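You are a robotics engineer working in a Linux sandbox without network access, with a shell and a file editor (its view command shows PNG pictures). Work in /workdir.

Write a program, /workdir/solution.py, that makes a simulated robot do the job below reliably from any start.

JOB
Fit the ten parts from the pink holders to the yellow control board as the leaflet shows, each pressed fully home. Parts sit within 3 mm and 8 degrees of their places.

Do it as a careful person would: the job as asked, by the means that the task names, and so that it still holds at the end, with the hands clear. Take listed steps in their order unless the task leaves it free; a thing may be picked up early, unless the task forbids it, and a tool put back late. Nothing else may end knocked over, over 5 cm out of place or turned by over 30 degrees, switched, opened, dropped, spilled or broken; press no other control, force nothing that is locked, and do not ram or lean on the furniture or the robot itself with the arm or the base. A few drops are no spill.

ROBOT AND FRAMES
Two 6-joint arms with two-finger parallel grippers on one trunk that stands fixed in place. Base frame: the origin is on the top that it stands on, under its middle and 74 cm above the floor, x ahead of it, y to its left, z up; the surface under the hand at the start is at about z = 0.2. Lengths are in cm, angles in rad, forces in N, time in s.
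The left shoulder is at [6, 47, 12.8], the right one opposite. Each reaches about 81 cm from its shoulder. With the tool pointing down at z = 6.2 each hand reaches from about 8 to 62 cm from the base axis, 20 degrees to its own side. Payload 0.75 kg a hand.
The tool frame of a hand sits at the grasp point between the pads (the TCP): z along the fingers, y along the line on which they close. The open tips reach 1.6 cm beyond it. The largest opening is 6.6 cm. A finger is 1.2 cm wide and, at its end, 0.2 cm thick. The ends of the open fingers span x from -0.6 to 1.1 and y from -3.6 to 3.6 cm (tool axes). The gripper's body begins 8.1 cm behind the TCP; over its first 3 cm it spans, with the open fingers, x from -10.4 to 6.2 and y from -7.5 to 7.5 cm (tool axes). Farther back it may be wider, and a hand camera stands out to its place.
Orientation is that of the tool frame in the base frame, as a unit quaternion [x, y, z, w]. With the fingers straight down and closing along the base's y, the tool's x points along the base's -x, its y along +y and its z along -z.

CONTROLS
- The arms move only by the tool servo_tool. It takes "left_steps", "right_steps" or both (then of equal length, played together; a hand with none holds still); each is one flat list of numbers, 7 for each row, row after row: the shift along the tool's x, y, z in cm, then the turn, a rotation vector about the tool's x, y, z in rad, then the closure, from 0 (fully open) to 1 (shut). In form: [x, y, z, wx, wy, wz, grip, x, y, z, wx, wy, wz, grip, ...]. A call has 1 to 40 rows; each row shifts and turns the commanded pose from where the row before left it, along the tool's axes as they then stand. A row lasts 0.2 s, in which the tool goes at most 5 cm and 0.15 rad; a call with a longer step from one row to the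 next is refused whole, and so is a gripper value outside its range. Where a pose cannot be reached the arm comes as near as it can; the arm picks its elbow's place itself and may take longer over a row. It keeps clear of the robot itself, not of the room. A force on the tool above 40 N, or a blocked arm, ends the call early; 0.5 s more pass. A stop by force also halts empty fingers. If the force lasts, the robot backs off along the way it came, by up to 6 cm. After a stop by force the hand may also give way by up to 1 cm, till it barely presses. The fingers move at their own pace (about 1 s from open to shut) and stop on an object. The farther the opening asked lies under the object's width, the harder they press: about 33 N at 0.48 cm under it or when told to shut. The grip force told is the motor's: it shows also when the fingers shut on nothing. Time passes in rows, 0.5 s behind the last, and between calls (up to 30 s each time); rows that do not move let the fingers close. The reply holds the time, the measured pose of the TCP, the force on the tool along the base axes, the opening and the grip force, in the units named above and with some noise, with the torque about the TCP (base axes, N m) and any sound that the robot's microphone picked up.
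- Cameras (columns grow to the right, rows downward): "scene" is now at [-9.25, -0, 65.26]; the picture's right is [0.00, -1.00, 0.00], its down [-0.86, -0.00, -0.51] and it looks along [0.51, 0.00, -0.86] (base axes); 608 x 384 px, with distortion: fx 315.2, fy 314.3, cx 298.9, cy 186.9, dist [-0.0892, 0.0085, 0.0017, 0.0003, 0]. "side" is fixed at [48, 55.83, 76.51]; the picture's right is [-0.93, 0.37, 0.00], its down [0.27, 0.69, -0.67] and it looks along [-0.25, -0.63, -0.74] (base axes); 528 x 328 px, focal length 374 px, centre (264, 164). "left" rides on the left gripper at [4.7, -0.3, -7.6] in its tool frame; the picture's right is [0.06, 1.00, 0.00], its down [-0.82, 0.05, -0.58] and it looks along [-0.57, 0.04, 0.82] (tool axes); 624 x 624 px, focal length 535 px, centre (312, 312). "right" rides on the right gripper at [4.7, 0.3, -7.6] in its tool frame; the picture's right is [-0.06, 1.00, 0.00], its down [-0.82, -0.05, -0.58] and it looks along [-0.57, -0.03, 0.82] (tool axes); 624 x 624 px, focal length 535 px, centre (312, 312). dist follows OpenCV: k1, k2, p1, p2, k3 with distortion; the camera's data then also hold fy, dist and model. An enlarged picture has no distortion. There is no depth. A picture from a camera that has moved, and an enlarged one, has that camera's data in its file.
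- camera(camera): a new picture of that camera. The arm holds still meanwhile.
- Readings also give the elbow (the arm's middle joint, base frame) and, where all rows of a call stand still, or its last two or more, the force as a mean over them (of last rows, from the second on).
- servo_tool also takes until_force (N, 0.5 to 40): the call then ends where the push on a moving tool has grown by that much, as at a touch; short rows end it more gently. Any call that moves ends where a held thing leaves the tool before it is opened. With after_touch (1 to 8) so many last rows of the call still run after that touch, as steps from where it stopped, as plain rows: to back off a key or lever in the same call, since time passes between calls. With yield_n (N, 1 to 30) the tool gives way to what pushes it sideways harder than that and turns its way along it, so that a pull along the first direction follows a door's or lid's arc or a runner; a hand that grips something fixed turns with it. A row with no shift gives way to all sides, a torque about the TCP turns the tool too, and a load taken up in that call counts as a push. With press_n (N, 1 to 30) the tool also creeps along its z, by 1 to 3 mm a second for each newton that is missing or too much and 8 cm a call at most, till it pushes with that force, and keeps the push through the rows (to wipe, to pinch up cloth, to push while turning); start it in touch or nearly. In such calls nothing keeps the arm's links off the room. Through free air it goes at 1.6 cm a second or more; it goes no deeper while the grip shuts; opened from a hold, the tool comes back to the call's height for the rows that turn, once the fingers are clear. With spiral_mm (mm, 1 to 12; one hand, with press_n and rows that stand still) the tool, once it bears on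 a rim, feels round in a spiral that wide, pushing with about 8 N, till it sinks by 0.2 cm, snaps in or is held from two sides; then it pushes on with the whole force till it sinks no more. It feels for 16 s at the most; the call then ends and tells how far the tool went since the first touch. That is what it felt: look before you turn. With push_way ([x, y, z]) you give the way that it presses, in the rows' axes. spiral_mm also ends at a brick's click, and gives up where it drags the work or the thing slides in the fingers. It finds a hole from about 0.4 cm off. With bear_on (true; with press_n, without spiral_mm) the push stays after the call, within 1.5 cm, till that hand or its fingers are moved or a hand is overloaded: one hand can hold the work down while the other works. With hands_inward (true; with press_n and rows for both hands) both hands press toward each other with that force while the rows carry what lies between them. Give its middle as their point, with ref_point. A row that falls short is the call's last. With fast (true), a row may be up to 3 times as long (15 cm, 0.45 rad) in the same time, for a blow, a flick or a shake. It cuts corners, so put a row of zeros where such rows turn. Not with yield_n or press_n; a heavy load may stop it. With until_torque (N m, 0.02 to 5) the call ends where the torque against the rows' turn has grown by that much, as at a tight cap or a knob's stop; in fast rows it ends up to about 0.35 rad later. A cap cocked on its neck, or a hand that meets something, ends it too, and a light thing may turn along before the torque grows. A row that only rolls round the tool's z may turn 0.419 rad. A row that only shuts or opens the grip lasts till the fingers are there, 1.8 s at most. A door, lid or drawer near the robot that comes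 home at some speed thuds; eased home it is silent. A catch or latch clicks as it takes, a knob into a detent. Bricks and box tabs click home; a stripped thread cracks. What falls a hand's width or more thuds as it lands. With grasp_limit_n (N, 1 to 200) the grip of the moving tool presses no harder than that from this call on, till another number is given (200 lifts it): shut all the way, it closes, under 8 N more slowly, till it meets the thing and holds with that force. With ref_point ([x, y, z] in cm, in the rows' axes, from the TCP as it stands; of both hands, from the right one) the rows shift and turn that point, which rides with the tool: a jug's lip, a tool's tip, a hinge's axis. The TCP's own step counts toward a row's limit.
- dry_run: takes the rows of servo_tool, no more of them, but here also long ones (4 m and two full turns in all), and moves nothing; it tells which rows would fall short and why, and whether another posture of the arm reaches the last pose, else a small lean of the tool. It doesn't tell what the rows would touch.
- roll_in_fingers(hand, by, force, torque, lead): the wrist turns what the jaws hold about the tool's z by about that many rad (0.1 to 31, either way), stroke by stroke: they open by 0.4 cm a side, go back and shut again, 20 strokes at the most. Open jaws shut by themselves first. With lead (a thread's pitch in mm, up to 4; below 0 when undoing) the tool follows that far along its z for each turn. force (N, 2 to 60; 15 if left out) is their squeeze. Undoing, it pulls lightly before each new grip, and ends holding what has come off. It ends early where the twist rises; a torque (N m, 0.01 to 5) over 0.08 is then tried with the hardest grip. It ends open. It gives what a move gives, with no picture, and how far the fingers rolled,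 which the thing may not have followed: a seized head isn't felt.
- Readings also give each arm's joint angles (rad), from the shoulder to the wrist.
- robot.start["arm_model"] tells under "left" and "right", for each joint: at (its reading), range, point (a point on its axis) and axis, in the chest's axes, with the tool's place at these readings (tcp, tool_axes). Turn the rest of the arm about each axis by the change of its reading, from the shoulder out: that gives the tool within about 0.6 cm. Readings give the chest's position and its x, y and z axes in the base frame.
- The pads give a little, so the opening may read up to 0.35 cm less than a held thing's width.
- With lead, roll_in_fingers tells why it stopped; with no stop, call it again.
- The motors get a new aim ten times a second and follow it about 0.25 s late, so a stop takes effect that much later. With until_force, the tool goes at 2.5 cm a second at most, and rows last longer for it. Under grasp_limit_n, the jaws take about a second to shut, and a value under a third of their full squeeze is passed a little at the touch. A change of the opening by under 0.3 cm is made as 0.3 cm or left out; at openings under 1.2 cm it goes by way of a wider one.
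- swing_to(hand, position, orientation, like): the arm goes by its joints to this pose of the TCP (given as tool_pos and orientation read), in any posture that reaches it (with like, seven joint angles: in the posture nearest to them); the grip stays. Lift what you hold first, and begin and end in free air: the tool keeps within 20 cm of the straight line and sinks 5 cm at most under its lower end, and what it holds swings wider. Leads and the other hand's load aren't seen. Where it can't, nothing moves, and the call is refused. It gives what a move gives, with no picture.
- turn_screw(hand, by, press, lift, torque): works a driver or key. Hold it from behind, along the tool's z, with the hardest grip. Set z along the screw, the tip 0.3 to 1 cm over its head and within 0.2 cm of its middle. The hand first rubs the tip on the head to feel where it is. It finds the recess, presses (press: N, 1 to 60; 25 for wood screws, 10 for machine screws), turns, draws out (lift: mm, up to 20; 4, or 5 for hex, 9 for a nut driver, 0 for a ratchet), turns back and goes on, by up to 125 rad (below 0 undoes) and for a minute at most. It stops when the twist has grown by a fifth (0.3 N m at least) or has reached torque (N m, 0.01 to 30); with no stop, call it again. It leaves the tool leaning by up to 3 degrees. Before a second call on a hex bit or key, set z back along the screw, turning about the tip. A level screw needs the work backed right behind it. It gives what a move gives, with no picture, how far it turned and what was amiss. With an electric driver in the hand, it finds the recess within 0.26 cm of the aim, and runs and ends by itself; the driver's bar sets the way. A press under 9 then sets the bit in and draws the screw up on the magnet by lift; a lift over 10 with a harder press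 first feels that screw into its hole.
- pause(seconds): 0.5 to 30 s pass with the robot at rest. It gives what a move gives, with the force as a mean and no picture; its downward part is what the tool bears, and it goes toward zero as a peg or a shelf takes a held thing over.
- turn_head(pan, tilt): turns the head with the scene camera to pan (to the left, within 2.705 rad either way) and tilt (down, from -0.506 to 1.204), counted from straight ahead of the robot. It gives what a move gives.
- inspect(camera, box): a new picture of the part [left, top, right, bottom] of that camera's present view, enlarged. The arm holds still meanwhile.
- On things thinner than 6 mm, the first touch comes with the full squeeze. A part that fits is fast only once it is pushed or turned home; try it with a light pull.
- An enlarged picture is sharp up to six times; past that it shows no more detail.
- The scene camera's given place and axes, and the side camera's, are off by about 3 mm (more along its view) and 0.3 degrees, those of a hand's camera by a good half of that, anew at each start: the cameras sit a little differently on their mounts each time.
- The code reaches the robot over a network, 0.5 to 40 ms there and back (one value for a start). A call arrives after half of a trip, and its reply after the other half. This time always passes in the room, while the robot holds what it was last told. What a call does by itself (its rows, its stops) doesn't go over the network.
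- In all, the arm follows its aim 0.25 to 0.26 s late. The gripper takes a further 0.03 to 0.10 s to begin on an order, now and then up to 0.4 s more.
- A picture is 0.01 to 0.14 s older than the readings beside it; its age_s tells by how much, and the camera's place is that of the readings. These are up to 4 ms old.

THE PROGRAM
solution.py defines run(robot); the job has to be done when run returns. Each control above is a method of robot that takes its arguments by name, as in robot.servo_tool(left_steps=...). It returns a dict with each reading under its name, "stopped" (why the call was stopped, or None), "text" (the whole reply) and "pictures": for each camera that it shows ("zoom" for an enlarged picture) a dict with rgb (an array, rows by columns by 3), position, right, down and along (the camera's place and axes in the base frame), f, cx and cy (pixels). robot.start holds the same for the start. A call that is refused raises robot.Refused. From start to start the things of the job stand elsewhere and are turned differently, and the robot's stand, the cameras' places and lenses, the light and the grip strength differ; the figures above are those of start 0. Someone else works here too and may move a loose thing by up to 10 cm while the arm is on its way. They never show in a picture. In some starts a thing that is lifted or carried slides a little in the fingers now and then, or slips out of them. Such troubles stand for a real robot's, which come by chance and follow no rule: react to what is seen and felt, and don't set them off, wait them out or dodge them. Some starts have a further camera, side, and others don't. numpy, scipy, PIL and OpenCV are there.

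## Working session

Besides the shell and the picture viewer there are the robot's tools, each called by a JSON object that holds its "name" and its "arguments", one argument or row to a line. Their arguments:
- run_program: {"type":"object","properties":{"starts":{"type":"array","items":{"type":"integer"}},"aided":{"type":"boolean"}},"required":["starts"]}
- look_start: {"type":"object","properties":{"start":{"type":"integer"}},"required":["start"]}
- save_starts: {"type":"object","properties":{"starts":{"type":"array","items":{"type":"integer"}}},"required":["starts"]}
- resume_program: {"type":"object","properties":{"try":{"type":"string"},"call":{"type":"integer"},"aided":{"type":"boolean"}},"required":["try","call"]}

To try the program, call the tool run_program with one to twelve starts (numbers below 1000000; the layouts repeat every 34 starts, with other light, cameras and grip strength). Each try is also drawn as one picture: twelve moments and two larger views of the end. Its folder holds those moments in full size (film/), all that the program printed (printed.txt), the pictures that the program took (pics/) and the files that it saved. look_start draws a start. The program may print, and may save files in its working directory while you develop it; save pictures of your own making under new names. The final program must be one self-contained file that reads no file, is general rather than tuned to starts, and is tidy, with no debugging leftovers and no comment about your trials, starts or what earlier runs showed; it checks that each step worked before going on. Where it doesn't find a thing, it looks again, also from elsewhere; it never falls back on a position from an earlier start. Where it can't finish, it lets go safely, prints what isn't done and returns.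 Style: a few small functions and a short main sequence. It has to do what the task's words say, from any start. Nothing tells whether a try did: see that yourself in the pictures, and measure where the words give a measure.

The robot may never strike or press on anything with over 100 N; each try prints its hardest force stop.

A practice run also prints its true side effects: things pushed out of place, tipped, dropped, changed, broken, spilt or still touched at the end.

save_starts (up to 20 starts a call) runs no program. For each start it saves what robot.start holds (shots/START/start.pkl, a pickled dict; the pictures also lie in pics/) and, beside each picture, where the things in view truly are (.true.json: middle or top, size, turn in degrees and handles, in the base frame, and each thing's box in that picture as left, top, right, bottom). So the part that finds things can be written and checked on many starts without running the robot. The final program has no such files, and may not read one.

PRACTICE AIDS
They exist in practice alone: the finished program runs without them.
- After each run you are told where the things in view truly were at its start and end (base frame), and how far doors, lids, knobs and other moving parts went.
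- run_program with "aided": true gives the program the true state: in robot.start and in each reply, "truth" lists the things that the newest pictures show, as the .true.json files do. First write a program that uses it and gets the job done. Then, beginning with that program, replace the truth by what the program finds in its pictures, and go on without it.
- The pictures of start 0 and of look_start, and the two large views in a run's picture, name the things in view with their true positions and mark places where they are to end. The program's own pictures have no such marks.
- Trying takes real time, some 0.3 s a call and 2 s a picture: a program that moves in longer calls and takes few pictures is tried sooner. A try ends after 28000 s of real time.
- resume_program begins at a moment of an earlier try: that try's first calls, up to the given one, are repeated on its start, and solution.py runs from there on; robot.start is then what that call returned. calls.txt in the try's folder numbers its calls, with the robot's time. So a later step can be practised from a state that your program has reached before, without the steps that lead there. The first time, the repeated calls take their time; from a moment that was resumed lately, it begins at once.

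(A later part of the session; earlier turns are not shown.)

```bash
cd /workdir; cat dev/kin.py dev/lib0.py dev/vis0.py
```

```text
import numpy as np
from scipy.spatial.transform import Rotation
UPPER, FORE, HAND = 30.594, 30.0, 20.0
SHOULDER = {'left': np.array([6, 47, 12.8]), 'right': np.array([6, -47, 12.8])}
def rot(v): return Rotation.from_rotvec(v).as_matrix()
def rx(a): return rot([a,0,0])
def ry(a): return rot([0,a,0])
def rz(a): return rot([0,0,a])
def frame(R=np.eye(3),p=(0,0,0)):
    T=np.eye(4); T[:3,:3]=R; T[:3,3]=p; return T
inv=np.linalg.inv
def fk(h,q):
    A=rz(q[0])@ry(q[1]); F=A@ry(q[2]); R=F@rz(q[3])@ry(q[4])@rz(q[5])
    return frame(R,SHOULDER[h]+UPPER*A[:,2]+FORE*F[:,2]+HAND*R[:,2])
def ik(h,T):
    w=T[:3,3]-HAND*T[:3,2]-SHOULDER[h]; d=np.linalg.norm(w)
    if d>UPPER+FORE: return None
    az=np.arctan2(w[1],w[0])
    a=np.arccos(w[2]/d)-np.arccos((UPPER**2+d*d-FORE**2)/(2*UPPER*d))
    e=np.arccos((d*d-UPPER**2-FORE**2)/(2*UPPER*FORE))
    W=(rz(az)@ry(a+e)).T@T[:3,:3]
    return np.array([az,a,e,np.arctan2(W[1,2],W[0,2]),np.arccos(W[2,2]),np.arctan2(W[2,1],-W[2,0])])
def read(r,h): return frame(Rotation.from_quat(r[h+'_orientation']).as_matrix(),r[h+'_tool_pos'])
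def cam_pose(p): return frame(np.array([p['right'],p['down'],p['along']]).T,p['position'])
import numpy as np, pickle, time
from scipy.spatial.transform import Rotation as Rot
DOWN=np.diag([-1.,1,-1])
def rv(v): return Rot.from_rotvec(v).as_matrix()
def pose(r,h):
    return np.array(r[h+'_tool_pos']), Rot.from_quat(r[h+'_orientation']).as_matrix()
def rows(p,R,p1,R1,grip=0,step=3.,turn=.12):
    w=Rot.from_matrix(R.T@R1).as_rotvec()
    n=int(max(1,np.ceil(np.linalg.norm(p1-p)/step),np.ceil(np.linalg.norm(w)/turn)))
    out=[]
    for i in range(n):
        Ri=R@rv(w*i/n)
        out+=list(Ri.T@(p1-p)/n)+list(w/n)+[grip]
    return [float(x) for x in out]
class Bot:
    def __init__(s,robot):
        s.robot=robot; s.r=robot.start; s.log=[]
        s.cmd={h:pose(s.r,h) for h in('left','right')}; s.grip={'left':0,'right':0}
    def go(s,h,p1,R1=None,grip=None,step=3.,hold=0,**kw):
        p,R=s.cmd[h]; p1=np.array(p1,float); R1=R if R1 is None else R1
        if grip is not None: s.grip[h]=grip
        rw=rows(p,R,p1,R1,s.grip[h],step)+[0,0,0,0,0,0,s.grip[h]]*hold
        for i in range(0,len(rw),280):
            s.r=s.robot.servo_tool(**{h+'_steps':rw[i:i+280]},**kw)
        s.cmd[h]=(p1,R1)
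        s.log.append(('go',h,p1,R1,{k:v for k,v in s.r.items() if k!='pictures'}))
        return s.r
    def pic(s,cam,box=None,tag=''):
        z=s.robot.camera(camera=cam) if box is None else s.robot.inspect(camera=cam,box=[int(b) for b in box])
        p=list(z['pictures'].values())[0]
        s.log.append(('pic',cam,tag,p,z.get('truth'),{k:v for k,v in s.r.items() if k!='pictures'}))
        return p
    def save(s): pickle.dump(s.log,open('log.pkl','wb'))
from kin import *
def jgo(b,h,T,grip=None,hold=1,**kw):
    """joint interpolated move"""
    T0=frame(b.cmd[h][1],b.cmd[h][0]); q0=ik(h,T0); q1=ik(h,T)
    assert q1 is not None and q1[4]<2.19 and abs(q1[5])<3.05 and abs(q1[3])<3.05,(q1,T)
    if grip is not None: b.grip[h]=grip
    n=1
    while True:
        Ts=[fk(h,q0+(q1-q0)*i/n) for i in range(n+1)]
        D=[inv(Ts[i])@Ts[i+1] for i in range(n)]
        R=[list(d[:3,3])+list(Rot.from_matrix(d[:3,:3]).as_rotvec())+[b.grip[h]] for d in D]
        if all(np.linalg.norm(r[:3])<4 and np.linalg.norm(r[3:6])<.14 for r in R): break
        n+=1
    R+=[[0]*6+[b.grip[h]]]*hold
    for i in range(0,len(R),40):
        b.r=b.robot.servo_tool(**{h+'_steps':[float(x) for r in R[i:i+40] for x in r]},**kw)
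        if b.r['stopped']: print('STOP',b.r['stopped'])
    b.cmd[h]=(T[:3,3].copy(),T[:3,:3].copy())
    b.log.append(('go',h,T[:3,3],T[:3,:3],{k:v for k,v in b.r.items() if k!='pictures'}))
def project(p,X):
    c=(np.atleast_2d(X)-p['position'])@np.array([p['right'],p['down'],p['along']]).T
    u=c[:,:2]/c[:,2:]
    if 'dist' in p:
        k1,k2,p1,p2,k3=p['dist']; r2=(u**2).sum(1); x,y=u.T; g=1+k1*r2+k2*r2**2+k3*r2**3
        u=np.c_[x*g+2*p1*x*y+p2*(r2+2*x*x),y*g+p1*(r2+2*y*y)+2*p2*x*y]
    return u*[p['f'],p.get('fy',p['f'])]+[p['cx'],p['cy']]
def zoom_at(b,cam,full,X,k,tag=''):
    u=project(full,X)[0]; H,W=full['rgb'].shape[:2]; w,h=W/k,H/k
    x0=np.clip(u[0]-w/2,0,W-w); y0=np.clip(u[1]-h/2,0,H-h)
    return b.pic(cam,[x0,y0,x0+w,y0+h],tag)
import cv2, numpy as np
from scipy.spatial import ConvexHull
from kin import *
PAINT=dict(yellow=(180,155,22),black=(52,50,48),hole=(15,15,15),rim=(150,150,140),mint=(62,150,95),grey=(135,135,130),
 white=(210,205,185),green=(45,140,50),red=(175,35,30),orange=(215,105,25),blue=(35,70,155),brass=(135,95,25),steel=(160,155,140),plate=(80,80,75),
 deepmint=(30,85,50),deepgrey=(75,75,70),pcb=(25,85,40),digit=(110,25,22),silk=(215,205,160))
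def corners(x,y,z):
    return np.array([[a,b,c] for a in x for b in y for c in z],float)
def block(paint,x,y,dx,dy,z0,z1,fillet=0.):
    return paint,corners((x-dx/2,x+dx/2),(y-dy/2,y+dy/2),(z0,z1)),fillet
def post(paint,x,y,d,z0,z1,fillet=0.,n=20):
    a=np.arange(n)*2*np.pi/n
    return paint,np.array([[x+d/2*np.cos(t),y+d/2*np.sin(t),z] for t in a for z in(z0,z1)]),fillet
class Shape:
    def __init__(s,solids,step=.12,like=None):
        s.solids=solids; s.step=step
        s.paint=np.array([PAINT[p] for p,_,_ in solids],float)
        planes,E=[],[]
        s.topo=[]
        for k,(_,v,r) in enumerate(solids):
            if like is None:
                h=ConvexHull(v); eq=h.equations
                pl=np.unique(eq.round(6)+0.,axis=0); ed=[]
                for i,nb in enumerate(h.neighbors):
                    for j in nb:
                        if j>i and eq[i,:3]@eq[j,:3]<.999:
                            a,b=np.intersect1d(h.simplices[i],h.simplices[j])
                            n=max(1,int(np.linalg.norm(v[a]-v[b])/step))
                            ed+=[(a,b,(t+.5)/n,eq[i,:3],eq[j,:3]) for t in range(n)]
                A,B,t,n1,n2=[np.array(x) for x in zip(*ed)]
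            else: pl,A,B,t,n1,n2=like.topo[k]
            s.topo.append((pl,A,B,t,n1,n2))
            pl=pl.copy(); pl[:,3]=-(v@pl[:,:3].T).max(0); planes.append(pl)
            d=v[B]-v[A]
            E.append(np.c_[v[A]+t[:,None]*d,d/np.linalg.norm(d,axis=1)[:,None],n1,n2,np.full(len(A),r),np.full(len(A),k)])
        s.first=np.cumsum([0]+[len(p) for p in planes[:-1]]); s.planes=np.vstack(planes).astype('f4')
        E=np.vstack(E); s.pt,s.dir,s.n1,s.n2,s.fillet,s.owner=E[:,:3],E[:,3:6],E[:,6:9],E[:,9:12],E[:,12],E[:,13].astype(int)
    def cast(s,o,D):
        den=D.astype('f4')@s.planes[:,:3].T+np.float32(1e-9); t=-(s.planes[:,:3]@o+s.planes[:,3]).astype('f4')/den
        tin=np.where(den<0,t,np.float32(0)); enter=np.maximum.reduceat(tin,s.first,axis=1)
        leave=np.minimum.reduceat(np.where(den>0,t,np.float32(1e9)),s.first,axis=1)
        enter[enter>=leave]=np.inf
        k=enter.argmin(1); th=enter[np.arange(len(k)),k]
        face=np.abs(tin-np.minimum(th,1e9)[:,None]).argmin(1)
        return th,np.where(np.isfinite(th),k,-1),s.planes[face,:3]
    def contour(s,o,idx):
        p,d,n1,n2,r=s.pt[idx],s.dir[idx],s.n1[idx],s.n2[idx],s.fillet[idx,None]
        side=unit(np.cross(d,p-o)); mid=unit(n1+n2)
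        both=(((o-p)*n1).sum(1)>0)&(((o-p)*n2).sum(1)>0)
        out=np.where(both[:,None],mid,side*np.sign((side*mid).sum(1))[:,None])
        return p+r*(out-mid/(mid*n1).sum(1)[:,None])
    def edges(s,o,keep=None):
        f1=((o-s.pt)*s.n1).sum(1)>0; f2=((o-s.pt)*s.n2).sum(1)>0
        ok=(f1^f2)|(f1&((s.n1*s.n2).sum(1)<.8))
        if keep is not None: ok&=keep
        idx=np.flatnonzero(ok); p=s.pt[idx]; side=unit(np.cross(s.dir[idx],p-o)); dist=np.linalg.norm(p-o,axis=1)
        (ta,ka,na),(tb,kb,nb)=[s.cast(o,unit(p+e*side-o)) for e in(-.015,.015)]
        own=s.owner[idx]
        seen=((ka==own)|(kb==own))&(np.minimum(ta,tb)>dist-.15)
        ca=np.where(ka[:,None]<0,np.nan,s.paint[ka]); cb=np.where(kb[:,None]<0,np.nan,s.paint[kb])
        same=(ca==cb).all(1)&((na*nb).sum(1)>.9)
        m=seen&~same
        return idx[m],side[m],ca[m],cb[m]
def unit(v): return v/(np.linalg.norm(v,axis=-1,keepdims=True)+1e-12)
def apply(T,X): return X@T[:3,:3].T+T[:3,3]
class View:
    def __init__(s,p):
        s.rgb=p['rgb']; s.img=cv2.GaussianBlur(p['rgb'].astype('f4'),(0,0),.7); s.pose=cam_pose(p); s.f=p['f']; s.c=np.array([p['cx'],p['cy']])-.5
        s.size=np.array(p['rgb'].shape[1::-1]); s.mask=None
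    def px(s,C): return C[...,:2]/C[...,2:]*s.f+s.c
    def at(s,u):
        u=u.astype('f4'); return cv2.remap(s.img,u[...,0],u[...,1],cv2.INTER_LINEAR,borderMode=cv2.BORDER_REPLICATE)
    def inside(s,u,m=2):
        ok=((u>m)&(u<s.size-1-m)).all(-1)
        if s.mask is not None:
            i=np.clip(u,0,s.size-1).astype(int); ok&=~s.mask[i[...,1],i[...,0]]
        return ok
def likeness(I,c,tol=.13):
    a=unit(I+25); b=unit(c+25); l=np.log((I.sum(-1)+40)/(c.sum(-1)+40))
    return np.exp(-((a-b)**2).sum(-1)/tol**2/2-(np.maximum(np.abs(l+.1)-.35,0)/.3)**2/2)
def match(shape,view,T,reach):
    """T: shape in camera. returns idx, pixel, normal, weight"""
    o=inv(T)[:3,3]; C=apply(T,shape.pt)
    idx,side,ca,cb=shape.edges(o,(C[:,2]>1)&view.inside(view.px(C)))
    X=shape.contour(o,idx); u=view.px(apply(T,X))
    t=view.px(apply(T,X+.01*shape.dir[idx]))-u; n=unit(t[:,::-1]*[1,-1])
    n*=np.sign(((view.px(apply(T,X+.01*side))-u)*n).sum(1))[:,None]
    s=np.arange(-reach-3,reach+4.); P=view.at(u[:,None]+s[None,:,None]*n[:,None])
    g=(P[:,4:-2]-P[:,2:-4])/2; A,B=P[:,1:-5],P[:,5:-1]
    ua,ub=np.isnan(ca[:,:1]),np.isnan(cb[:,:1]); ca2=np.where(ua,cb,ca)[:,None]; cb2=np.where(ub,ca,cb)[:,None]
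    la,lb=likeness(A,ca2),likeness(B,cb2)
    mag=np.linalg.norm(g,axis=2); diff=np.abs(ca2-cb2).sum(2)>0
    mag=np.where(diff,np.maximum((g*unit(cb2-ca2)).sum(2),0),mag)
    fit=np.where(ua,1-.7*la,.15+.85*la)*np.where(ub,1-.7*lb,.15+.85*lb)
    peak=(mag[:,1:-1]>mag[:,:-2])&(mag[:,1:-1]>=mag[:,2:])
    ss=s[4:-4]
    score=peak*(mag/(mag+5)*fit)[:,1:-1]*np.exp(-(ss/reach)**2)
    j=score.argmax(1); r=np.arange(len(j)); w=score[r,j]
    a,b,c=mag[r,j],mag[r,j+1],mag[r,j+2]
    off=ss[j]+np.clip((a-c)/(2*(a-2*b+c)-1e-6),-.5,.5)
    return idx,X,u+off[:,None]*n,n,w
def refine(shape,views,T,reaches=(12,8,5,3,3),prior=1e-3):
    """T shape in world; views have .pose"""
    for reach in reaches:
        M=[(v,match(shape,v,inv(v.pose)@T,reach)) for v in views]
        for it in range(4):
            H=np.eye(6)*prior; b=np.zeros(6); tot=0; N=0
            for v,(idx,X,q,n,w) in M:
                Tc=inv(v.pose)@T; C=apply(Tc,X); e=((q-v.px(C))*n).sum(1)
                a=np.c_[n,-(n*C[:,:2]).sum(1)/C[:,2]]*(v.f/C[:,2:])@Tc[:3,:3]
                J=np.c_[a,np.cross(X,a)]; ww=w/(1+(e/(reach/4))**2)
                H+=J.T@(J*ww[:,None]); b+=J.T@(ww*e); tot+=(w*np.exp(-e*e/2)).sum(); N+=len(w)
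            d=np.linalg.solve(H,b); T=T@frame(rot(d[3:]),d[:3])
    return T,tot/max(N,1)
def draw(shape,view,T,k=1,col=(255,0,255),img=None):
    img=cv2.resize(view.rgb[...,::-1],None,fx=k,fy=k,interpolation=cv2.INTER_CUBIC) if img is None else img
    Tc=inv(view.pose)@T; o=inv(Tc)[:3,3]; C=apply(Tc,shape.pt)
    idx=shape.edges(o,(C[:,2]>1)&view.inside(view.px(C)))[0]
    for u in (view.px(apply(Tc,shape.contour(o,idx)))+.5)*k-.5: cv2.circle(img,tuple(np.round(u*8).astype(int)),4,col,-1,cv2.LINE_AA,3)
    return img
def finger(gap,side,m=0.):
    g=gap/2
    return 'black',np.array([[x,side*y,z] for z,x0,x1,y0,y1 in((1.6+m,-.35,.85,g,g+.1),(-4.4,-2.2,2.7,g+.5,g+2.8),(-8,-2.2,2.7,g+.7,g+2.9)) for x in(x0-m,x1+m) for y in(y0-m,y1+m)]),0
def mount(h):
    s=1 if h=='left' else -1
    R=np.array([[.06*s,1,0],[-.82,.05*s,-.58],[-.57,.035*s,.82]]).T; u,_,vt=np.linalg.svd(R)
    return frame(u@vt,[4.7,-.3*s,-7.6])
def finger_mask(view,h,gap,m=.15):
    M=np.zeros(view.rgb.shape[:2],np.uint8)
    for side in(1,-1):
        C=apply(inv(mount(h)),finger(gap,side,m)[1]); u=view.px(C)
        cv2.fillConvexPoly(M,cv2.convexHull(np.clip(u,-1e4,1e4).astype('i4')),1)
    return M>0
```

```bash
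cd /workdir; cat dev/ba_board.py dev/parts0.py dev/t_search.py dev/crops.py dev/show.py tools_montage.py; cat solution.py
```

```text
import sys; sys.path.insert(0,'/workdir/dev')
from show import *
from vis0 import *
import json,os
np.set_printoptions(suppress=True,precision=2,linewidth=160)
P0=dict(L=13.5,kx=4.0,ky1=7.8,ky2=2.2,kw=3.0,kh=1.3,fx=-.4,fy3=-3.4,fw=3.2,fd=1.1,fh=1.38,fo=.82,fsl=1.0,fsw=.3,fil=.86,fiw=.14,
 k1x=.84,k2y=.8,k2x=0.,k3x=-.7,ksl=.82,ksw=.3,kil=.68,kiw=.14,
 jx=-4.6,jy1=7.6,jy2=2.15,jd=1.8,jw1=3.35,jw2=2.6,jh=1.0,jsx=-.15,jsw=.6,jsl1=2.75,jsl2=2.0,jkx=.55,jky1=1.15,jky2=.76,jkw=.22,jkl=.33,jr=.07,
 vx=-4.55,vy=-4.05,vw=4.63,vd=1.6,vh=1.08,vsx=0.,vsy=.7,vsl=2.2,vsw=.65,vkx=.3,vky=-1.7,vkw=.48,
 cx=4.2,cy=-5.8,cw=4.6,cd=.9,ch=1.15,c1y=.7,c1l=2.5,c2y=-1.37,c2l=1.2,csw=.35,
 sx=-.6,sy=-8.9,sw=1.3,sh=.7,sd=.6,st=2.3,px=-1.47,py=-1.14,pw=.95,pd=.44,fil_=.03)
def board(p):
    globals().update({'_'+k:v for k,v in p.items()})
    r=_fil_
    S=[block('yellow',0,0,_L,22,-.16,0)]
    def slot(x,y,a,b,ia,ib,h,p='hole'): return [block('rim',x,y,a,b,h-.01,h+.002),block(p,x,y,ia,ib,h-.01,h+.004)]
    for y in(_ky1,_ky2):
        S+=[block('black',_kx,y,_kw,_kw,0,_kh,r)]+slot(_kx+_k1x,y,_ksw,_ksl,_kiw,_kil,_kh)
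        for a,b in((_k2x,_k2y),(_k2x,-_k2y),(_k3x,0)): S+=slot(_kx+a,y+b,_ksl,_ksw,_kil,_kiw,_kh)
    for y,c in((_ky1,'green'),(_ky2,'red'),(_fy3,'orange')):
        S+=[block('black',_fx,y,_fd,_fw,0,_fh,r),block(c,_px,y+_py,_pd,_pw,-.01,.002)]
        for s in(1,-1): S+=slot(_fx,y+s*_fo,_fsw,_fsl,_fiw,_fil,_fh)
    for y,w,l,ky,c in((_jy1,_jw1,_jsl1,_jky1,'mint'),(_jy2,_jw2,_jsl2,_jky2,'grey')):
        S+=[block(c,_jx,y,_jd,w,0,_jh,r),block('deep'+c,_jx+_jsx,y,_jsw,l,_jh-.01,_jh+.004),block('deep'+c,_jx+_jkx,y+ky,_jkw,_jkl,_jh-.01,_jh+.004)]
    S+=[block('white',_vx,_vy,_vd,_vw,0,_vh,r),block('grey',_vx+_vsx,_vy+_vsy,_vsw,_vsl,_vh-.01,_vh+.002),block('grey',_vx+_vkx,_vy+_vky,_vkw,_vkw,_vh-.01,_vh+.002)]
    S+=[block('white',_cx,_cy,_cd,_cw,0,_ch,r),block('grey',_cx,_cy+_c1y,_csw,_c1l,_ch-.01,_ch+.002),block('grey',_cx,_cy+_c2y,_csw,_c2l,_ch-.01,_ch+.002)]
    S+=[block('steel',_sx,_sy,_sw,_sw,0,_sh,r),post('steel',_sx,_sy,_sd,_sh,_st)]
    return S
def bundle(make,p,shape0,items,reach,fixed=()):
    """items: list of [view,T]; solves params with poses marginalised"""
    keys=[k for k in p if k not in fixed]
    sh=Shape(make(p),like=shape0)
    shs=[Shape(make({**p,k:p[k]+1e-3}),like=shape0) for k in keys]
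    H=np.eye(len(keys))*30; b=np.zeros(len(keys)); rs=[]
    for it in items:
        v,T=it; T,q=refine(sh,[v],T,(reach,)); it[1]=T; Tc=inv(v.pose)@T; o=inv(Tc)[:3,3]
        idx,X,qq,n,w=match(sh,v,Tc,reach); C=apply(Tc,X); e=((qq-v.px(C))*n).sum(1)
        a=np.c_[n,-(n*C[:,:2]).sum(1)/C[:,2]]*(v.f/C[:,2:])@Tc[:3,:3]
        J=np.c_[a,np.cross(X,a)]; K=np.array([((s2.contour(o,idx)-X)*a).sum(1)/1e-3 for s2 in shs]).T
        K=np.clip(K,-500,500)
        ww=w/(1+(e/(reach/4))**2); A=inv(J.T@(J*ww[:,None])+1e-3*np.eye(6)); B=J.T@(K*ww[:,None])
        H+=K.T@(K*ww[:,None])-B.T@A@B; b+=K.T@(ww*e)-B.T@A@(J.T@(ww*e)); rs.append(q)
    d=np.linalg.solve(H,b)
    for k,x in zip(keys,d): p[k]+=x
    return np.array(rs)
def shift_search(shape,v,T,R=60):
    """coarse: rotate camera so the yellow/black pattern matches"""
    Tc=inv(v.pose)@T; o=inv(Tc)[:3,3]; k=6
    uu=np.dstack(np.meshgrid(np.arange(-R,v.size[0]+R,k),np.arange(-R,v.size[1]+R,k)))
    D=np.dstack([(uu-v.c)/v.f,np.ones(uu.shape[:2])]).reshape(-1,3)@Tc[:3,:3]
    t,kk,n=shape.cast(o,unit(D)); Y=(kk==0).reshape(uu.shape[:2]).astype('f4')
    I=likeness(v.img,np.array(PAINT['yellow'],float))[::k,::k].astype('f4')*2-1; I[v.mask[::k,::k]]=0
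    r=cv2.matchTemplate(Y*2-1,I,cv2.TM_CCORR); j,i=np.unravel_index(r.argmax(),r.shape)
    du,dv=R-i*k,R-j*k
    return v.pose@frame(rot([-dv/v.f,du/v.f,0]))@Tc
if __name__=='__main__':
    p=dict(P0); sh0=Shape(board(p),step=.2)
    T0=frame(p=[27.6,-1.84,2.4]); items=[]; meta=[]
    for e in pics('009'):
        if e[2]=='board':
            v=View(e[3]); T=T0
            if e[1] in('left','right'):
                v.mask=finger_mask(v,e[1],6.6); T=shift_search(sh0,v,T0)
            T,q=refine(sh0,[v],T,(20,14,10,7,5,3)); items.append([v,T]); meta.append(e)
        elif e[2]=='boardzoom':
            v=View(e[3]); v.mask=finger_mask(v,e[1],6.6); items.append([v,items[-1][1]]); meta.append(e)
    for reach in(6,5,4,4,3,3,3):
        print(bundle(board,p,sh0,items,reach,('jr',)).mean())
    print({k:round(v,3) for k,v in p.items()})
    print(bundle(board,p,sh0,items,3,('jr',)))
    pickle.dump((p,[(e[1],e[2],e[5],v.pose,T) for e,(v,T) in zip(meta,items)]),open('tmp/ba.pkl','wb'))
    sh=Shape(board(p),step=.12)
    cv2.imwrite('tmp/a.png',montage([draw(sh,*items[i]) for i in(5,6,9,15,39,41)],3))
import sys; sys.path.insert(0,'/workdir/dev')
from vis0 import *
PAINT.update(screw=(110,100,85),knob=(40,40,38),case=(38,38,36))
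def fuse(c): return lambda p:[block(c,0,0,p['t'],p['w'],0,p['h']-.1,p['r']),block(c,0,0,p['ct'],p['cw'],p['ch'],p['h'],p['r'])]+[block('steel',0,s*.82,.08,p['bw'],-p['l'],0) for s in(1,-1)]
def relay(p): return [block('blue',0,0,p['w'],p['w'],0,p['h'],p['r']),block('brass',.8,0,.08,p['bw'],-p['l'],0)]+[block('brass',x,y,p['bw'],.08,-p['l'],0) for x,y in((0,.8),(0,-.8),(-.7,0))]+[block('white',p['lx'],0,p['lw'],p['ll'],p['h']-.01,p['h']+.003)]
def plug(c,n): return lambda p:[block(c,0,0,p['t'],p['w'],0,p['h'],p['r']),block(c,-.15,0,p['tt'],p['tw'],-p['l'],0,p['r2']),block(c,.52,p['ky'],p['kt'],p['kw'],-p['kl'],0,p['r2'])]+[post('screw',p['sx'],(i-(n-1)/2)*p['sp'],p['sd'],p['h']-.01,p['h']+.04,n=8) for i in range(n)]
def display(p): return [block('case',0,0,p['t'],p['w'],0,p['h'],p['r']),block('case',0,.7,p['tt'],p['tw'],-p['l'],0,p['r2']),block('case',.3,-1.7,p['kw'],p['kw'],-p['kl'],0,p['r2']),block('digit',0,0,p['dt'],p['dw'],p['h']-.01,p['h']+.003)]
def knob(p): return [post('knob',0,0,p['d'],0,p['h'],p['r']),post('hole',0,0,p['hd'],-.003,.01,n=10)]
FP=dict(t=.8,w=2.8,h=2.2,ct=.9,cw=2.9,ch=1.9,bw=.8,l=1.2,r=.06)
PP=dict(t=1.4,w=3.0,h=1.6,r=.05,tt=.54,tw=2.7,l=.8,r2=.04,ky=1.125,kt=.17,kw=.3,kl=.8,sx=0,sp=.75,sd=.5)
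MODELS={'green blade':(fuse('green'),dict(FP)),'red blade':(fuse('red'),dict(FP)),'orange':(fuse('orange'),dict(FP)),
 'relay':(relay,dict(w=2.6,h=2.5,r=.08,bw=.62,l=1.1,lx=-.95,lw=.3,ll=2.2)),
 'green term':(plug('mint',4),dict(PP)),'grey term':(plug('grey',3),dict(PP,w=2.25,tw=1.96,ky=.745)),
 'display':(display,dict(t=2.2,w=4.6,h=1.3,r=.05,tt=.44,tw=2.,l=.8,r2=.04,kw=.28,kl=.8,dt=1.9,dw=4.3)),
 'knob':(knob,dict(d=2.0,h=1.6,r=.08,hd=.65))}
def verts(shape): return np.vstack([v for _,v,_ in shape.solids])
def up_to(n):
    n=unit(np.array(n,float)); a=np.cross(n,[0,0,1]); 
    return rot(unit(a)*np.arccos(np.clip(n[2],-1,1))) if np.linalg.norm(a)>1e-6 else rx(np.pi*(n[2]<0))
SIDES=[(1,0,0),(-1,0,0),(0,1,0),(0,-1,0)]; ENDS=[(0,0,1),(0,0,-1)]
UPS={'relay':SIDES+ENDS,'green term':SIDES+ENDS,'grey term':SIDES+ENDS,'display':SIDES[:2]+ENDS+[(.64,0,.77),(-.64,0,.77)],'knob':SIDES[:1]+ENDS}
class Maps:
    """evidence maps of one view around a place"""
    def __init__(s,view,shape,place,radius,res=16):
        C=apply(inv(view.pose),place); s.k=res*C[2]/view.f; s.res=res; s.view=view
        s.half=int((radius+3.6)*res); n=2*s.half+1
        s.o=view.px(C)-s.half/s.k
        uu=np.dstack(np.meshgrid(np.arange(n),np.arange(n)))/s.k+s.o
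        img=cv2.GaussianBlur(view.img,(0,0),max(.3,.45/s.k)); I=cv2.remap(img,*uu.astype('f4').transpose(2,0,1),cv2.INTER_LINEAR,borderMode=cv2.BORDER_REPLICATE)
        ok=view.inside(uu)
        g=np.log(I+20); gx,gy=cv2.Sobel(g,-1,1,0)/8,cv2.Sobel(g,-1,0,1)/8
        a,b,c=(gx*gx).mean(2),(gy*gy).mean(2),(gx*gy).mean(2)
        mag=np.sqrt(a+b); th=np.arctan2(2*c,a-b)/2; sat=mag**2/(mag**2+.022**2)
        s.edge=np.array([cv2.GaussianBlur(cv2.dilate((sat*np.cos(th-k*np.pi/8)**8).astype('f4'),np.ones((3,3))),(0,0),.8) for k in range(8)])
        s.edge=(s.edge-.5*s.edge.mean(0)-.25)*ok
        back=cv2.medianBlur(np.clip(I,0,255).astype('u1'),int(res*3)*2+1).astype('f4')
        plain=np.exp(-(np.log((I+20)/(back+20))**2).mean(2)/.08**2)
        s.area=np.array([(2*likeness(I,c)*(1-plain)-1)*ok for c in shape.paint],'f4'); s.I=I
    def px(s,X): return (s.view.px(apply(inv(s.view.pose),X))-s.o)*s.k
    def score(s,shape,T,shifts):
        o=apply(inv(T),s.view.pose[:3,3]); idx=shape.edges(o)[0]
        u=s.px(apply(T,shape.pt[idx])); t=s.px(apply(T,shape.pt[idx]+.01*shape.dir[idx]))-u
        b=np.round((np.arctan2(t[:,1],t[:,0])+np.pi/2)/np.pi*8).astype(int)%8; ln=np.linalg.norm(t,axis=1)/.01/s.res*shape.step
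        lo,hi=u.min(0),u.max(0); g=np.dstack(np.meshgrid(np.arange(int(lo[0]),hi[0],3),np.arange(int(lo[1]),hi[1],3))).reshape(-1,2)
        D=np.c_[(g/s.k+s.o-s.view.c)/s.view.f,np.ones(len(g))]@(inv(T)@s.view.pose)[:3,:3].T
        k=shape.cast(o,unit(D))[1]; g=g[k>=0].astype(int); k=k[k>=0]
        n=s.edge.shape[1]; d=shifts@[1,n]; u=np.round(u).astype(int)
        e=s.edge.ravel().take((b*n*n+u@[1,n])[:,None]+d,mode='clip'); a=s.area.ravel().take((k*n*n+g@[1,n])[:,None]+d,mode='clip')
        return ln@e+a.sum(0)*(3/s.res)**2
def resting(shape,R,xy,floor):
    V=verts(shape)@R.T; mid=R@((verts(shape).min(0)+verts(shape).max(0))/2)
    return frame(R,[xy[0]-mid[0],xy[1]-mid[1],floor-V[:,2].min()])
def search(shape,ups,view,place,radius,floor=.2,keep=8):
    m=Maps(view,shape,place,radius); r=np.arange(-int(radius*m.res),radius*m.res,2).astype(int)
    shifts=np.dstack(np.meshgrid(r,r)).reshape(-1,2); found=[]
    for up in ups:
        row=[]
        for yaw in np.arange(0,6.28,np.pi/15):
            T=resting(shape,rz(yaw)@up_to(up),place,floor); sc=m.score(shape,T,shifts); j=sc.argmax()
            u=(m.px(T[:3,3])+shifts[j])/m.k+m.o; d=view.pose[:3,:3]@np.r_[(u-view.c)/view.f,1]
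            T[:3,3]=view.pose[:3,3]+d*(T[2,3]-view.pose[2,3])/d[2]; row.append((sc[j],T))
        found+=[row[i] for i in range(len(row)) if row[i][0]>=max(row[i-1][0],row[(i+1)%len(row)][0])]
    found.sort(key=lambda x:-x[0]); out=[]
    for sc,T in found[:keep]:
        T2=refine2(shape,[view],T,(6,4,3,2)); out.append((evidence(shape,view,m,T2),sc,T2))
    return sorted(out,key=lambda x:-x[0])
def evidence(shape,view,m,T):
    Tc=inv(view.pose)@T; idx,X,q,n,w=match(shape,view,Tc,3); u=view.px(apply(Tc,X)); e=((q-u)*n).sum(1)
    ln=np.linalg.norm(view.px(apply(Tc,X+.01*shape.dir[idx]))-u,axis=1)/.01*Tc[2,3]/view.f*shape.step
    return ln@(w*np.exp(-e*e/2)-.15)*1.5+m.score(shape,T,np.zeros((1,2),int))[0]*.5
def refine2(shape,views,T0,reaches,sig=(1,1,.1,.15,.15,.3)):
    """prior (world axes) around T0"""
    T=T0; W=np.diag(1/np.array(sig)**2)*2
    for reach in reaches:
        M=[(v,match(shape,v,inv(v.pose)@T,reach)) for v in views]
        for it in range(3):
            H=W.copy(); b=W@np.r_[T0[:3,3]-T[:3,3],Rotation.from_matrix(T0[:3,:3]@T[:3,:3].T).as_rotvec()]
            for v,(idx,X,q,n,w) in M:
                C=apply(inv(v.pose)@T,X); e=((q-v.px(C))*n).sum(1)
                a=np.c_[n,-(n*C[:,:2]).sum(1)/C[:,2]]*(v.f/C[:,2:])@v.pose[:3,:3].T
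                J=np.c_[a,np.cross(X@T[:3,:3].T,a)]; ww=w/(1+(e/(reach/3))**2)
                H+=J.T@(J*ww[:,None]); b+=J.T@(ww*e)
            d=np.linalg.solve(H,b); T=frame(rot(d[3:])@T[:3,:3],T[:3,3]+d[:3])
    return T
import os; os.environ['OMP_NUM_THREADS']=os.environ['OPENBLAS_NUM_THREADS']='1'
from parts0 import *
from crops import samples
from show import *
import time
res={}
for name in sys.argv[1:]:
    make,p=MODELS[name]; sh=Shape(make(p),step=.12); res[name]=[]; line=[]; t0=time.time()
    for k,pic,t in samples(name):
        v=View(pic); c=np.array(t['centre']); out=search(sh,UPS.get(name,SIDES[:1]),v,c+[.5,-.4,0],1.5,2.0 if c[2]>2.5 else .2)
        T=out[0][2]; yaw=np.degrees(np.arctan2(-T[1,1],-T[0,1])); tilt=np.degrees(np.arccos(T[2,2]))
        ang=lambda A,B:np.degrees(Rotation.from_matrix(A[:3,:3].T@B[:3,:3]).magnitude())
        second=[o[0] for o in out if ang(o[2],T)>30]
        line.append(f"{k}:{out[0][0]:.0f}/{second[0] if second else 0:.0f} dy{(yaw-t['yaw']+180)%360-180:.0f} t{tilt:.0f}/{t['tilt']}")
        res[name].append((k,pic,t,T))
    print(name,f'{(time.time()-t0)/len(line):.1f}s',' | '.join(line),flush=True)
    pickle.dump(res[name],open(f'/workdir/tmp/s_{name}.pkl','wb'))
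import sys; sys.path.insert(0,'/workdir/dev')
from show import *
from vis0 import *
runs=['007_start0']+[f'008_start{i}' for i in range(1,13)]
def samples(name):
    for k,r in enumerate(runs):
        P=pics(r); th=[t for t in P[0][4] if any(w in t['name'] for w in('relay','fuse','terminal','card','display','knob'))]
        for e,t in zip(P[7:],th):
            if name in e[2]: yield k,e[3],t
if __name__=='__main__':
    ims=[];labs=[]
    for n,m in(('green term',8),('grey term',13),('display',13),('knob',8),('relay',6)):
        for k,p,t in list(samples(n))[:m]:
            v=View(p); u=v.px(apply(inv(v.pose),np.array(t['centre'])))
            ims.append(cv2.resize(cv2.getRectSubPix(bgr(p),(140,140),tuple(map(float,u))),None,fx=1.6,fy=1.6,interpolation=cv2.INTER_CUBIC)); labs.append(f"{k} t{t['tilt']} y{t['yaw']:.0f}")
    cv2.imwrite('/workdir/tmp/crops.png',montage(ims,8,labs))
import sys,pickle,glob,os; sys.path.insert(0,'/workdir')
from tools_montage import *
def rundir(run):
    d='/workdir/runs/'+run
    return d if os.path.isdir(d) else sorted(glob.glob(d+'*'))[0]
def pics(run):
    return [e for e in pickle.load(open(rundir(run)+'/log.pkl','rb')) if e[0]=='pic']
def bgr(p): return np.ascontiguousarray(p['rgb'][...,::-1])
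import cv2, numpy as np, sys
def montage(ims, cols, labels=None):
    h=max(i.shape[0] for i in ims); w=max(i.shape[1] for i in ims)
    rows=(len(ims)+cols-1)//cols
    M=np.zeros((rows*h,cols*w,3),np.uint8)
    for k,i in enumerate(ims):
        i=i.copy()
        if i.ndim==2: i=cv2.cvtColor(i,cv2.COLOR_GRAY2BGR)
        if labels: cv2.putText(i,str(labels[k]),(4,16),0,0.55,(0,0,0),3); cv2.putText(i,str(labels[k]),(4,16),0,0.55,(0,255,255),1)
        M[k//cols*h:k//cols*h+i.shape[0],k%cols*w:k%cols*w+i.shape[1]]=i
    return M
import sys; sys.path.insert(0,'/workdir/dev')
from lib0 import *
def look(b,h,target,yaw,elev,dist):
    """camera looks at target; elev = angle of the view from vertical"""
    R=rz(yaw)@DOWN@ry(0.61-elev)
    p=np.array(target)-R@(np.array([4.7,0,-7.6])+dist*np.array([-.57,0,.82]))
    jgo(b,h,frame(R,p),hold=2)
    return b.pic(h,tag='board')
def run(robot):
    b=Bot(robot)
    jgo(b,'left',frame(DOWN,[24,34,20])); jgo(b,'right',frame(DOWN,[30,-36,20]))
    b.r=robot.turn_head(pan=0,tilt=1.0)
    full=b.pic('scene',tag='full')
    for X in ([26,3,2],[26,-7,2]): zoom_at(b,'scene',full,X,6,'board')
    zoom_at(b,'scene',full,[26,-2,2],4,'board')
    fs=b.pic('side',tag='full'); zoom_at(b,'side',fs,[26,-2,2],4,'board')
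    for h,ys,s in(('right',(-8,-2),1),('left',(5,-1),-1)):
        for y in ys:
            for x in (22.5,30):
                for yaw,el in ((0,.6),(0,.25),(s*1.3,.7),(s*2.8,.6)):
                    look(b,h,[x,y,3],yaw,el,17)
                    b.pic(h,[156,100,468,412],'boardzoom')
        jgo(b,h,frame(DOWN,[26,-8*s,16]))
        jgo(b,h,frame(DOWN,[30,-36*s,20]))
    # gripper outlines, seen square-on by the scene camera
    c=np.array([-9.25,0,65.26]); P=np.array([16,-4,24.]); v=(P-c)/np.linalg.norm(P-c)
    z=np.array([0,1,0.]); z=z-v*(z@v); z/=np.linalg.norm(z)
    for x in (-v,np.cross(z,v),v):
        R=np.c_[x,np.cross(z,x),z]
        for g in (0,.6):
            try: jgo(b,'right',frame(R,P),grip=g,hold=5)
            except AssertionError as e: print('skip'); continue
            zoom_at(b,'scene',full,P-8*z,2,'grip'); zoom_at(b,'scene',full,P-3*z,5,'grip'); b.pic('right',tag='fingers')
    b.save()
```

View /workdir/start0/pics/000_scene.png

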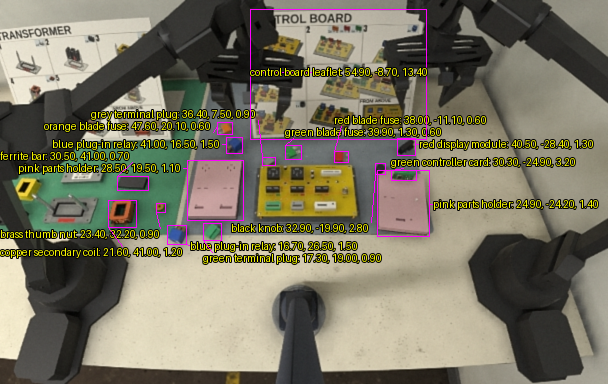

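View /workdir/tmp/crops.png

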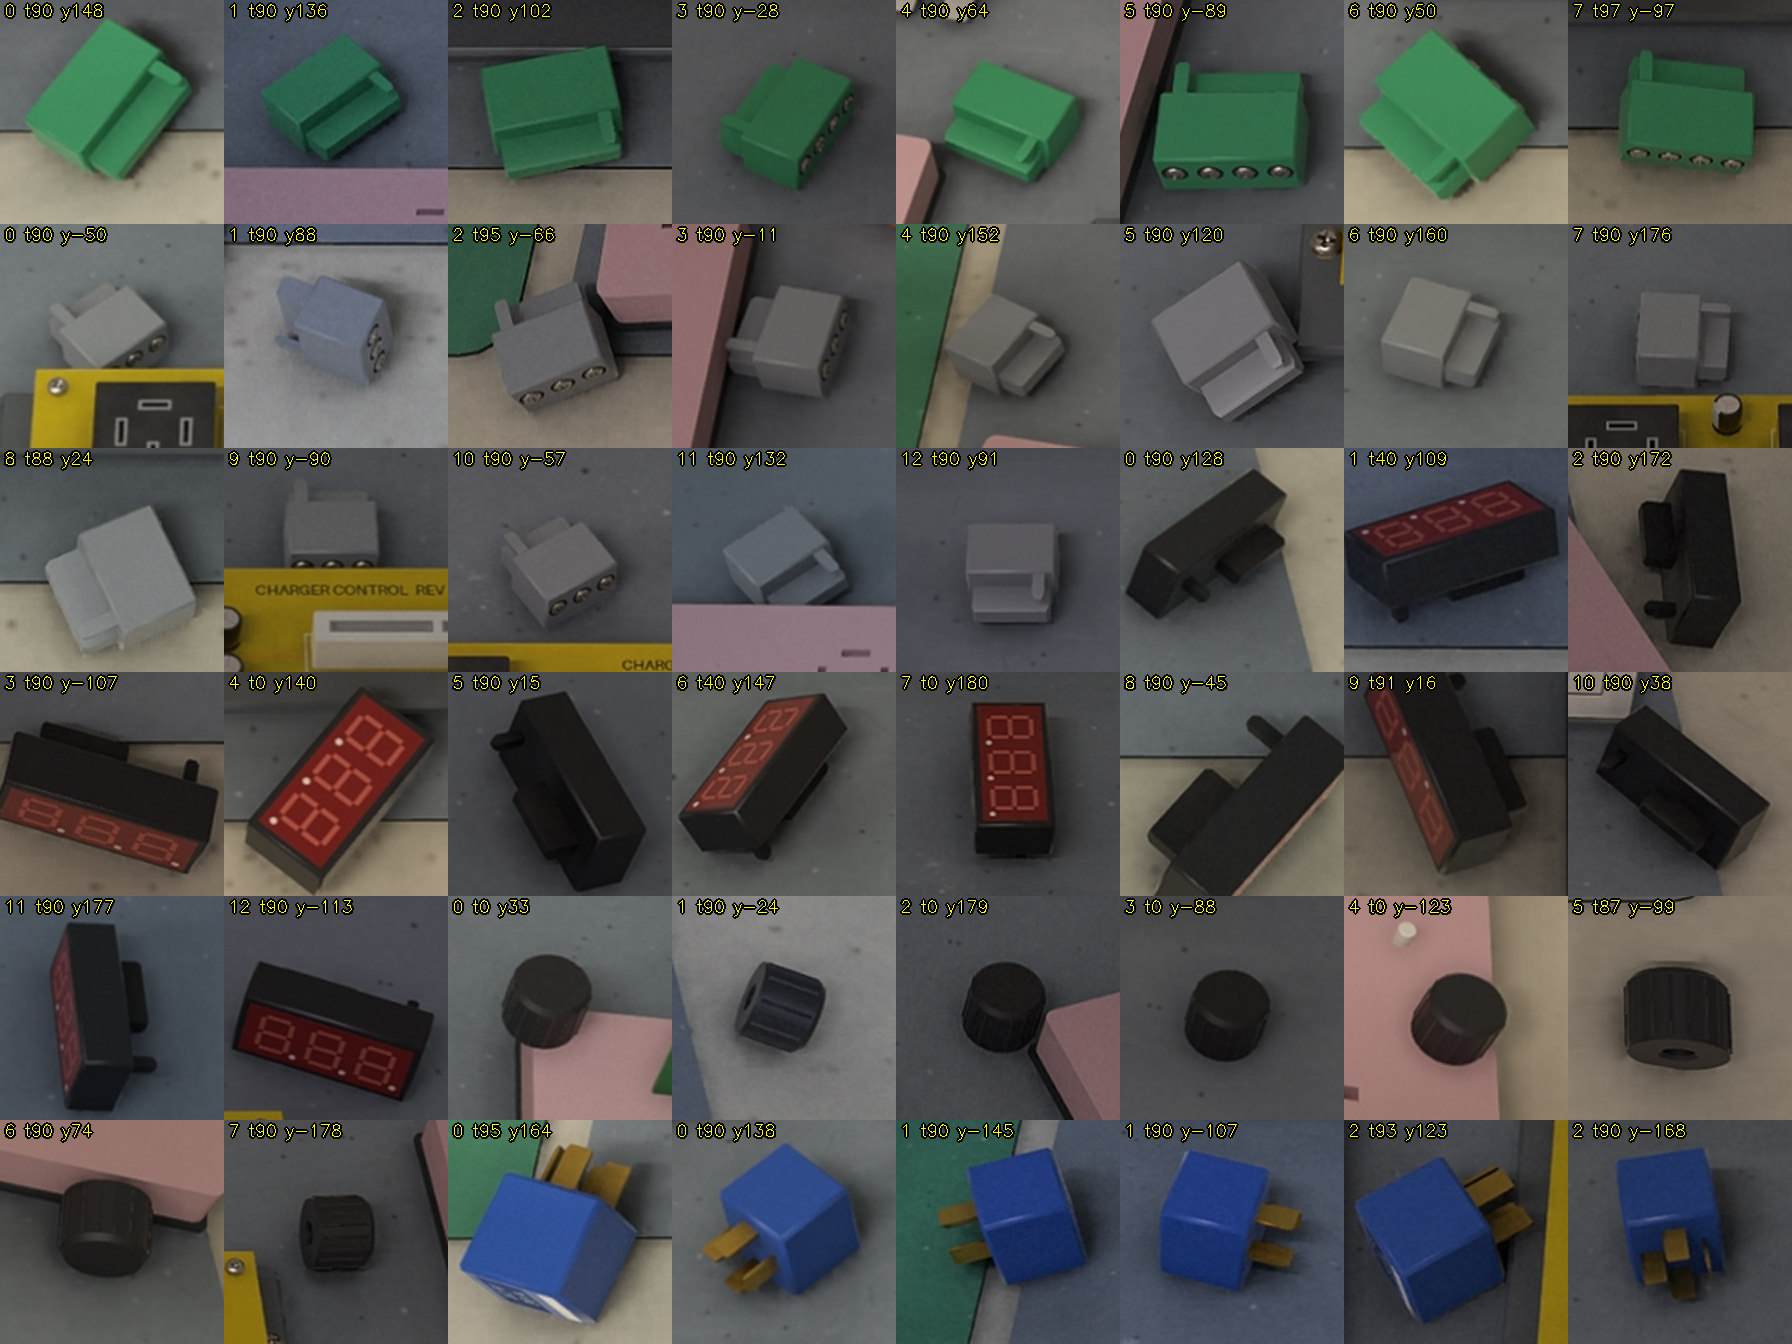

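```bash
cd /workdir; ls shots/0 shots/0/pics; python3 -c "
import json
d=json.load(open('shots/0/pics/000_scene.true.json'))
for t in (d if isinstance(d,list) else d['things']): print(t)
"; cat runs/009_start0/calls.txt | head -20; ls runs/009_start0
```

```text
shots/0:
pics
start.pkl

shots/0/pics:
000_left.json
000_left.png
000_left.true.json
000_right.json
000_right.png
000_right.true.json
000_scene.json
000_scene.png
000_scene.true.json
000_side.json
000_side.png
000_side.true.json
{'name': 'blue plug-in relay', 'centre': [16.7, 26.5, 1.5], 'size': [2.6, 2.6, 3.6], 'yaw': 164.0, 'tilt': 95, 'foot_top_z': [0.0, 2.9], 'box': [167, 225, 186, 244]}
{'name': 'blue plug-in relay', 'centre': [41.0, 16.5, 1.5], 'size': [2.6, 2.6, 3.6], 'yaw': 138.0, 'tilt': 90, 'foot_top_z': [0.2, 2.8], 'box': [226, 137, 242, 153]}
{'name': 'green controller card', 'centre': [30.3, -24.9, 3.2], 'size': [5.0, 0.6, 4.1], 'yaw': -97.0, 'tilt': 0, 'foot_top_z': [1.2, 5.3], 'box': [391, 170, 416, 180]}
{'name': 'green blade fuse', 'centre': [39.9, 1.3, 0.6], 'size': [2.9, 0.9, 3.4], 'yaw': -152.0, 'tilt': 88, 'foot_top_z': [0.0, 1.1], 'box': [285, 145, 301, 159]}
{'name': 'red blade fuse', 'centre': [38.0, -11.1, 0.6], 'size': [2.9, 0.9, 3.4], 'yaw': 173.0, 'tilt': 88, 'foot_top_z': [0.0, 1.1], 'box': [334, 151, 348, 162]}
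{'name': 'orange blade fuse', 'centre': [47.6, 20.1, 0.6], 'size': [2.9, 0.9, 3.4], 'yaw': 26.0, 'tilt': 88, 'foot_top_z': [0.0, 1.1], 'box': [217, 122, 232, 134]}
{'name': 'green terminal plug', 'centre': [17.3, 19.0, 0.9], 'size': [3.0, 1.4, 2.5], 'yaw': 148.0, 'tilt': 90, 'foot_top_z': [0.2, 1.6], 'box': [203, 223, 221, 240]}
{'name': 'grey terminal plug', 'centre': [36.4, 7.5, 0.9], 'size': [2.3, 1.4, 2.5], 'yaw': -50.0, 'tilt': 90, 'foot_top_z': [0.2, 1.6], 'box': [262, 157, 275, 165]}
{'name': 'red display module', 'centre': [40.5, -28.4, 1.3], 'size': [4.6, 2.2, 2.1], 'yaw': 128.0, 'tilt': 90, 'foot_top_z': [0.2, 2.4], 'box': [397, 138, 415, 155]}
{'name': 'black knob', 'centre': [32.9, -19.9, 2.8], 'size': [2.0, 2.0, 1.6], 'yaw': 33.0, 'tilt': 0, 'foot_top_z': [2.0, 3.6], 'box': [375, 163, 385, 174]}
{'name': 'pink parts holder', 'centre': [24.9, -24.2, 1.4], 'size': [11.2, 15.6, 2.4], 'yaw': -97.0, 'tilt': 0, 'foot_top_z': [0.2, 2.6], 'box': [377, 170, 429, 236]}
{'name': 'pink parts holder', 'centre': [28.5, 19.5, 1.1], 'size': [11.2, 15.6, 1.8], 'yaw': -90.0, 'tilt': 0, 'foot_top_z': [0.2, 2.0], 'box': [187, 160, 243, 220]}
{'name': 'control board leaflet', 'centre': [54.9, -8.7, 13.4], 'size': [42.0, 19.3, 26.5], 'yaw': -87.0, 'tilt': 0, 'foot_top_z': [0.2, 26.7], 'box': [250, 9, 426, 139]}
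{'name': 'brass thumb nut', 'centre': [23.4, 32.2, 0.9], 'size': [2.0, 2.0, 1.4], 'yaw': 90.0, 'tilt': 0, 'foot_top_z': [0.2, 1.6], 'box': [156, 203, 165, 212]}
{'name': 'ferrite bar', 'centre': [30.5, 41.0, 0.7], 'size': [7.0, 3.0, 1.1], 'yaw': -94.0, 'tilt': 0, 'foot_top_z': [0.2, 1.3], 'box': [117, 176, 148, 190]}
{'name': 'copper secondary coil', 'centre': [21.6, 41.0, 1.2], 'size': [4.6, 6.2, 2.2], 'yaw': -86.0, 'tilt': 0, 'foot_top_z': [0.2, 2.3], 'box': [108, 200, 136, 227]}
1 2.6 s servo_tool
2 4.3 s servo_tool
3 5.3 s turn_head
4 5.3 s camera
5 5.4 s inspect
6 5.4 s inspect
7 5.4 s inspect
8 5.4 s camera
9 5.4 s inspect
10 8.4 s servo_tool
11 8.4 s camera
12 8.4 s inspect
13 9.9 s servo_tool
14 9.9 s camera
15 10.0 s inspect
16 13.1 s servo_tool
17 13.1 s camera
18 13.1 s inspect
19 16.3 s servo_tool
20 16.3 s camera
calls.txt
film
film.png
log.pkl
pics
printed.txt
solution.py
```

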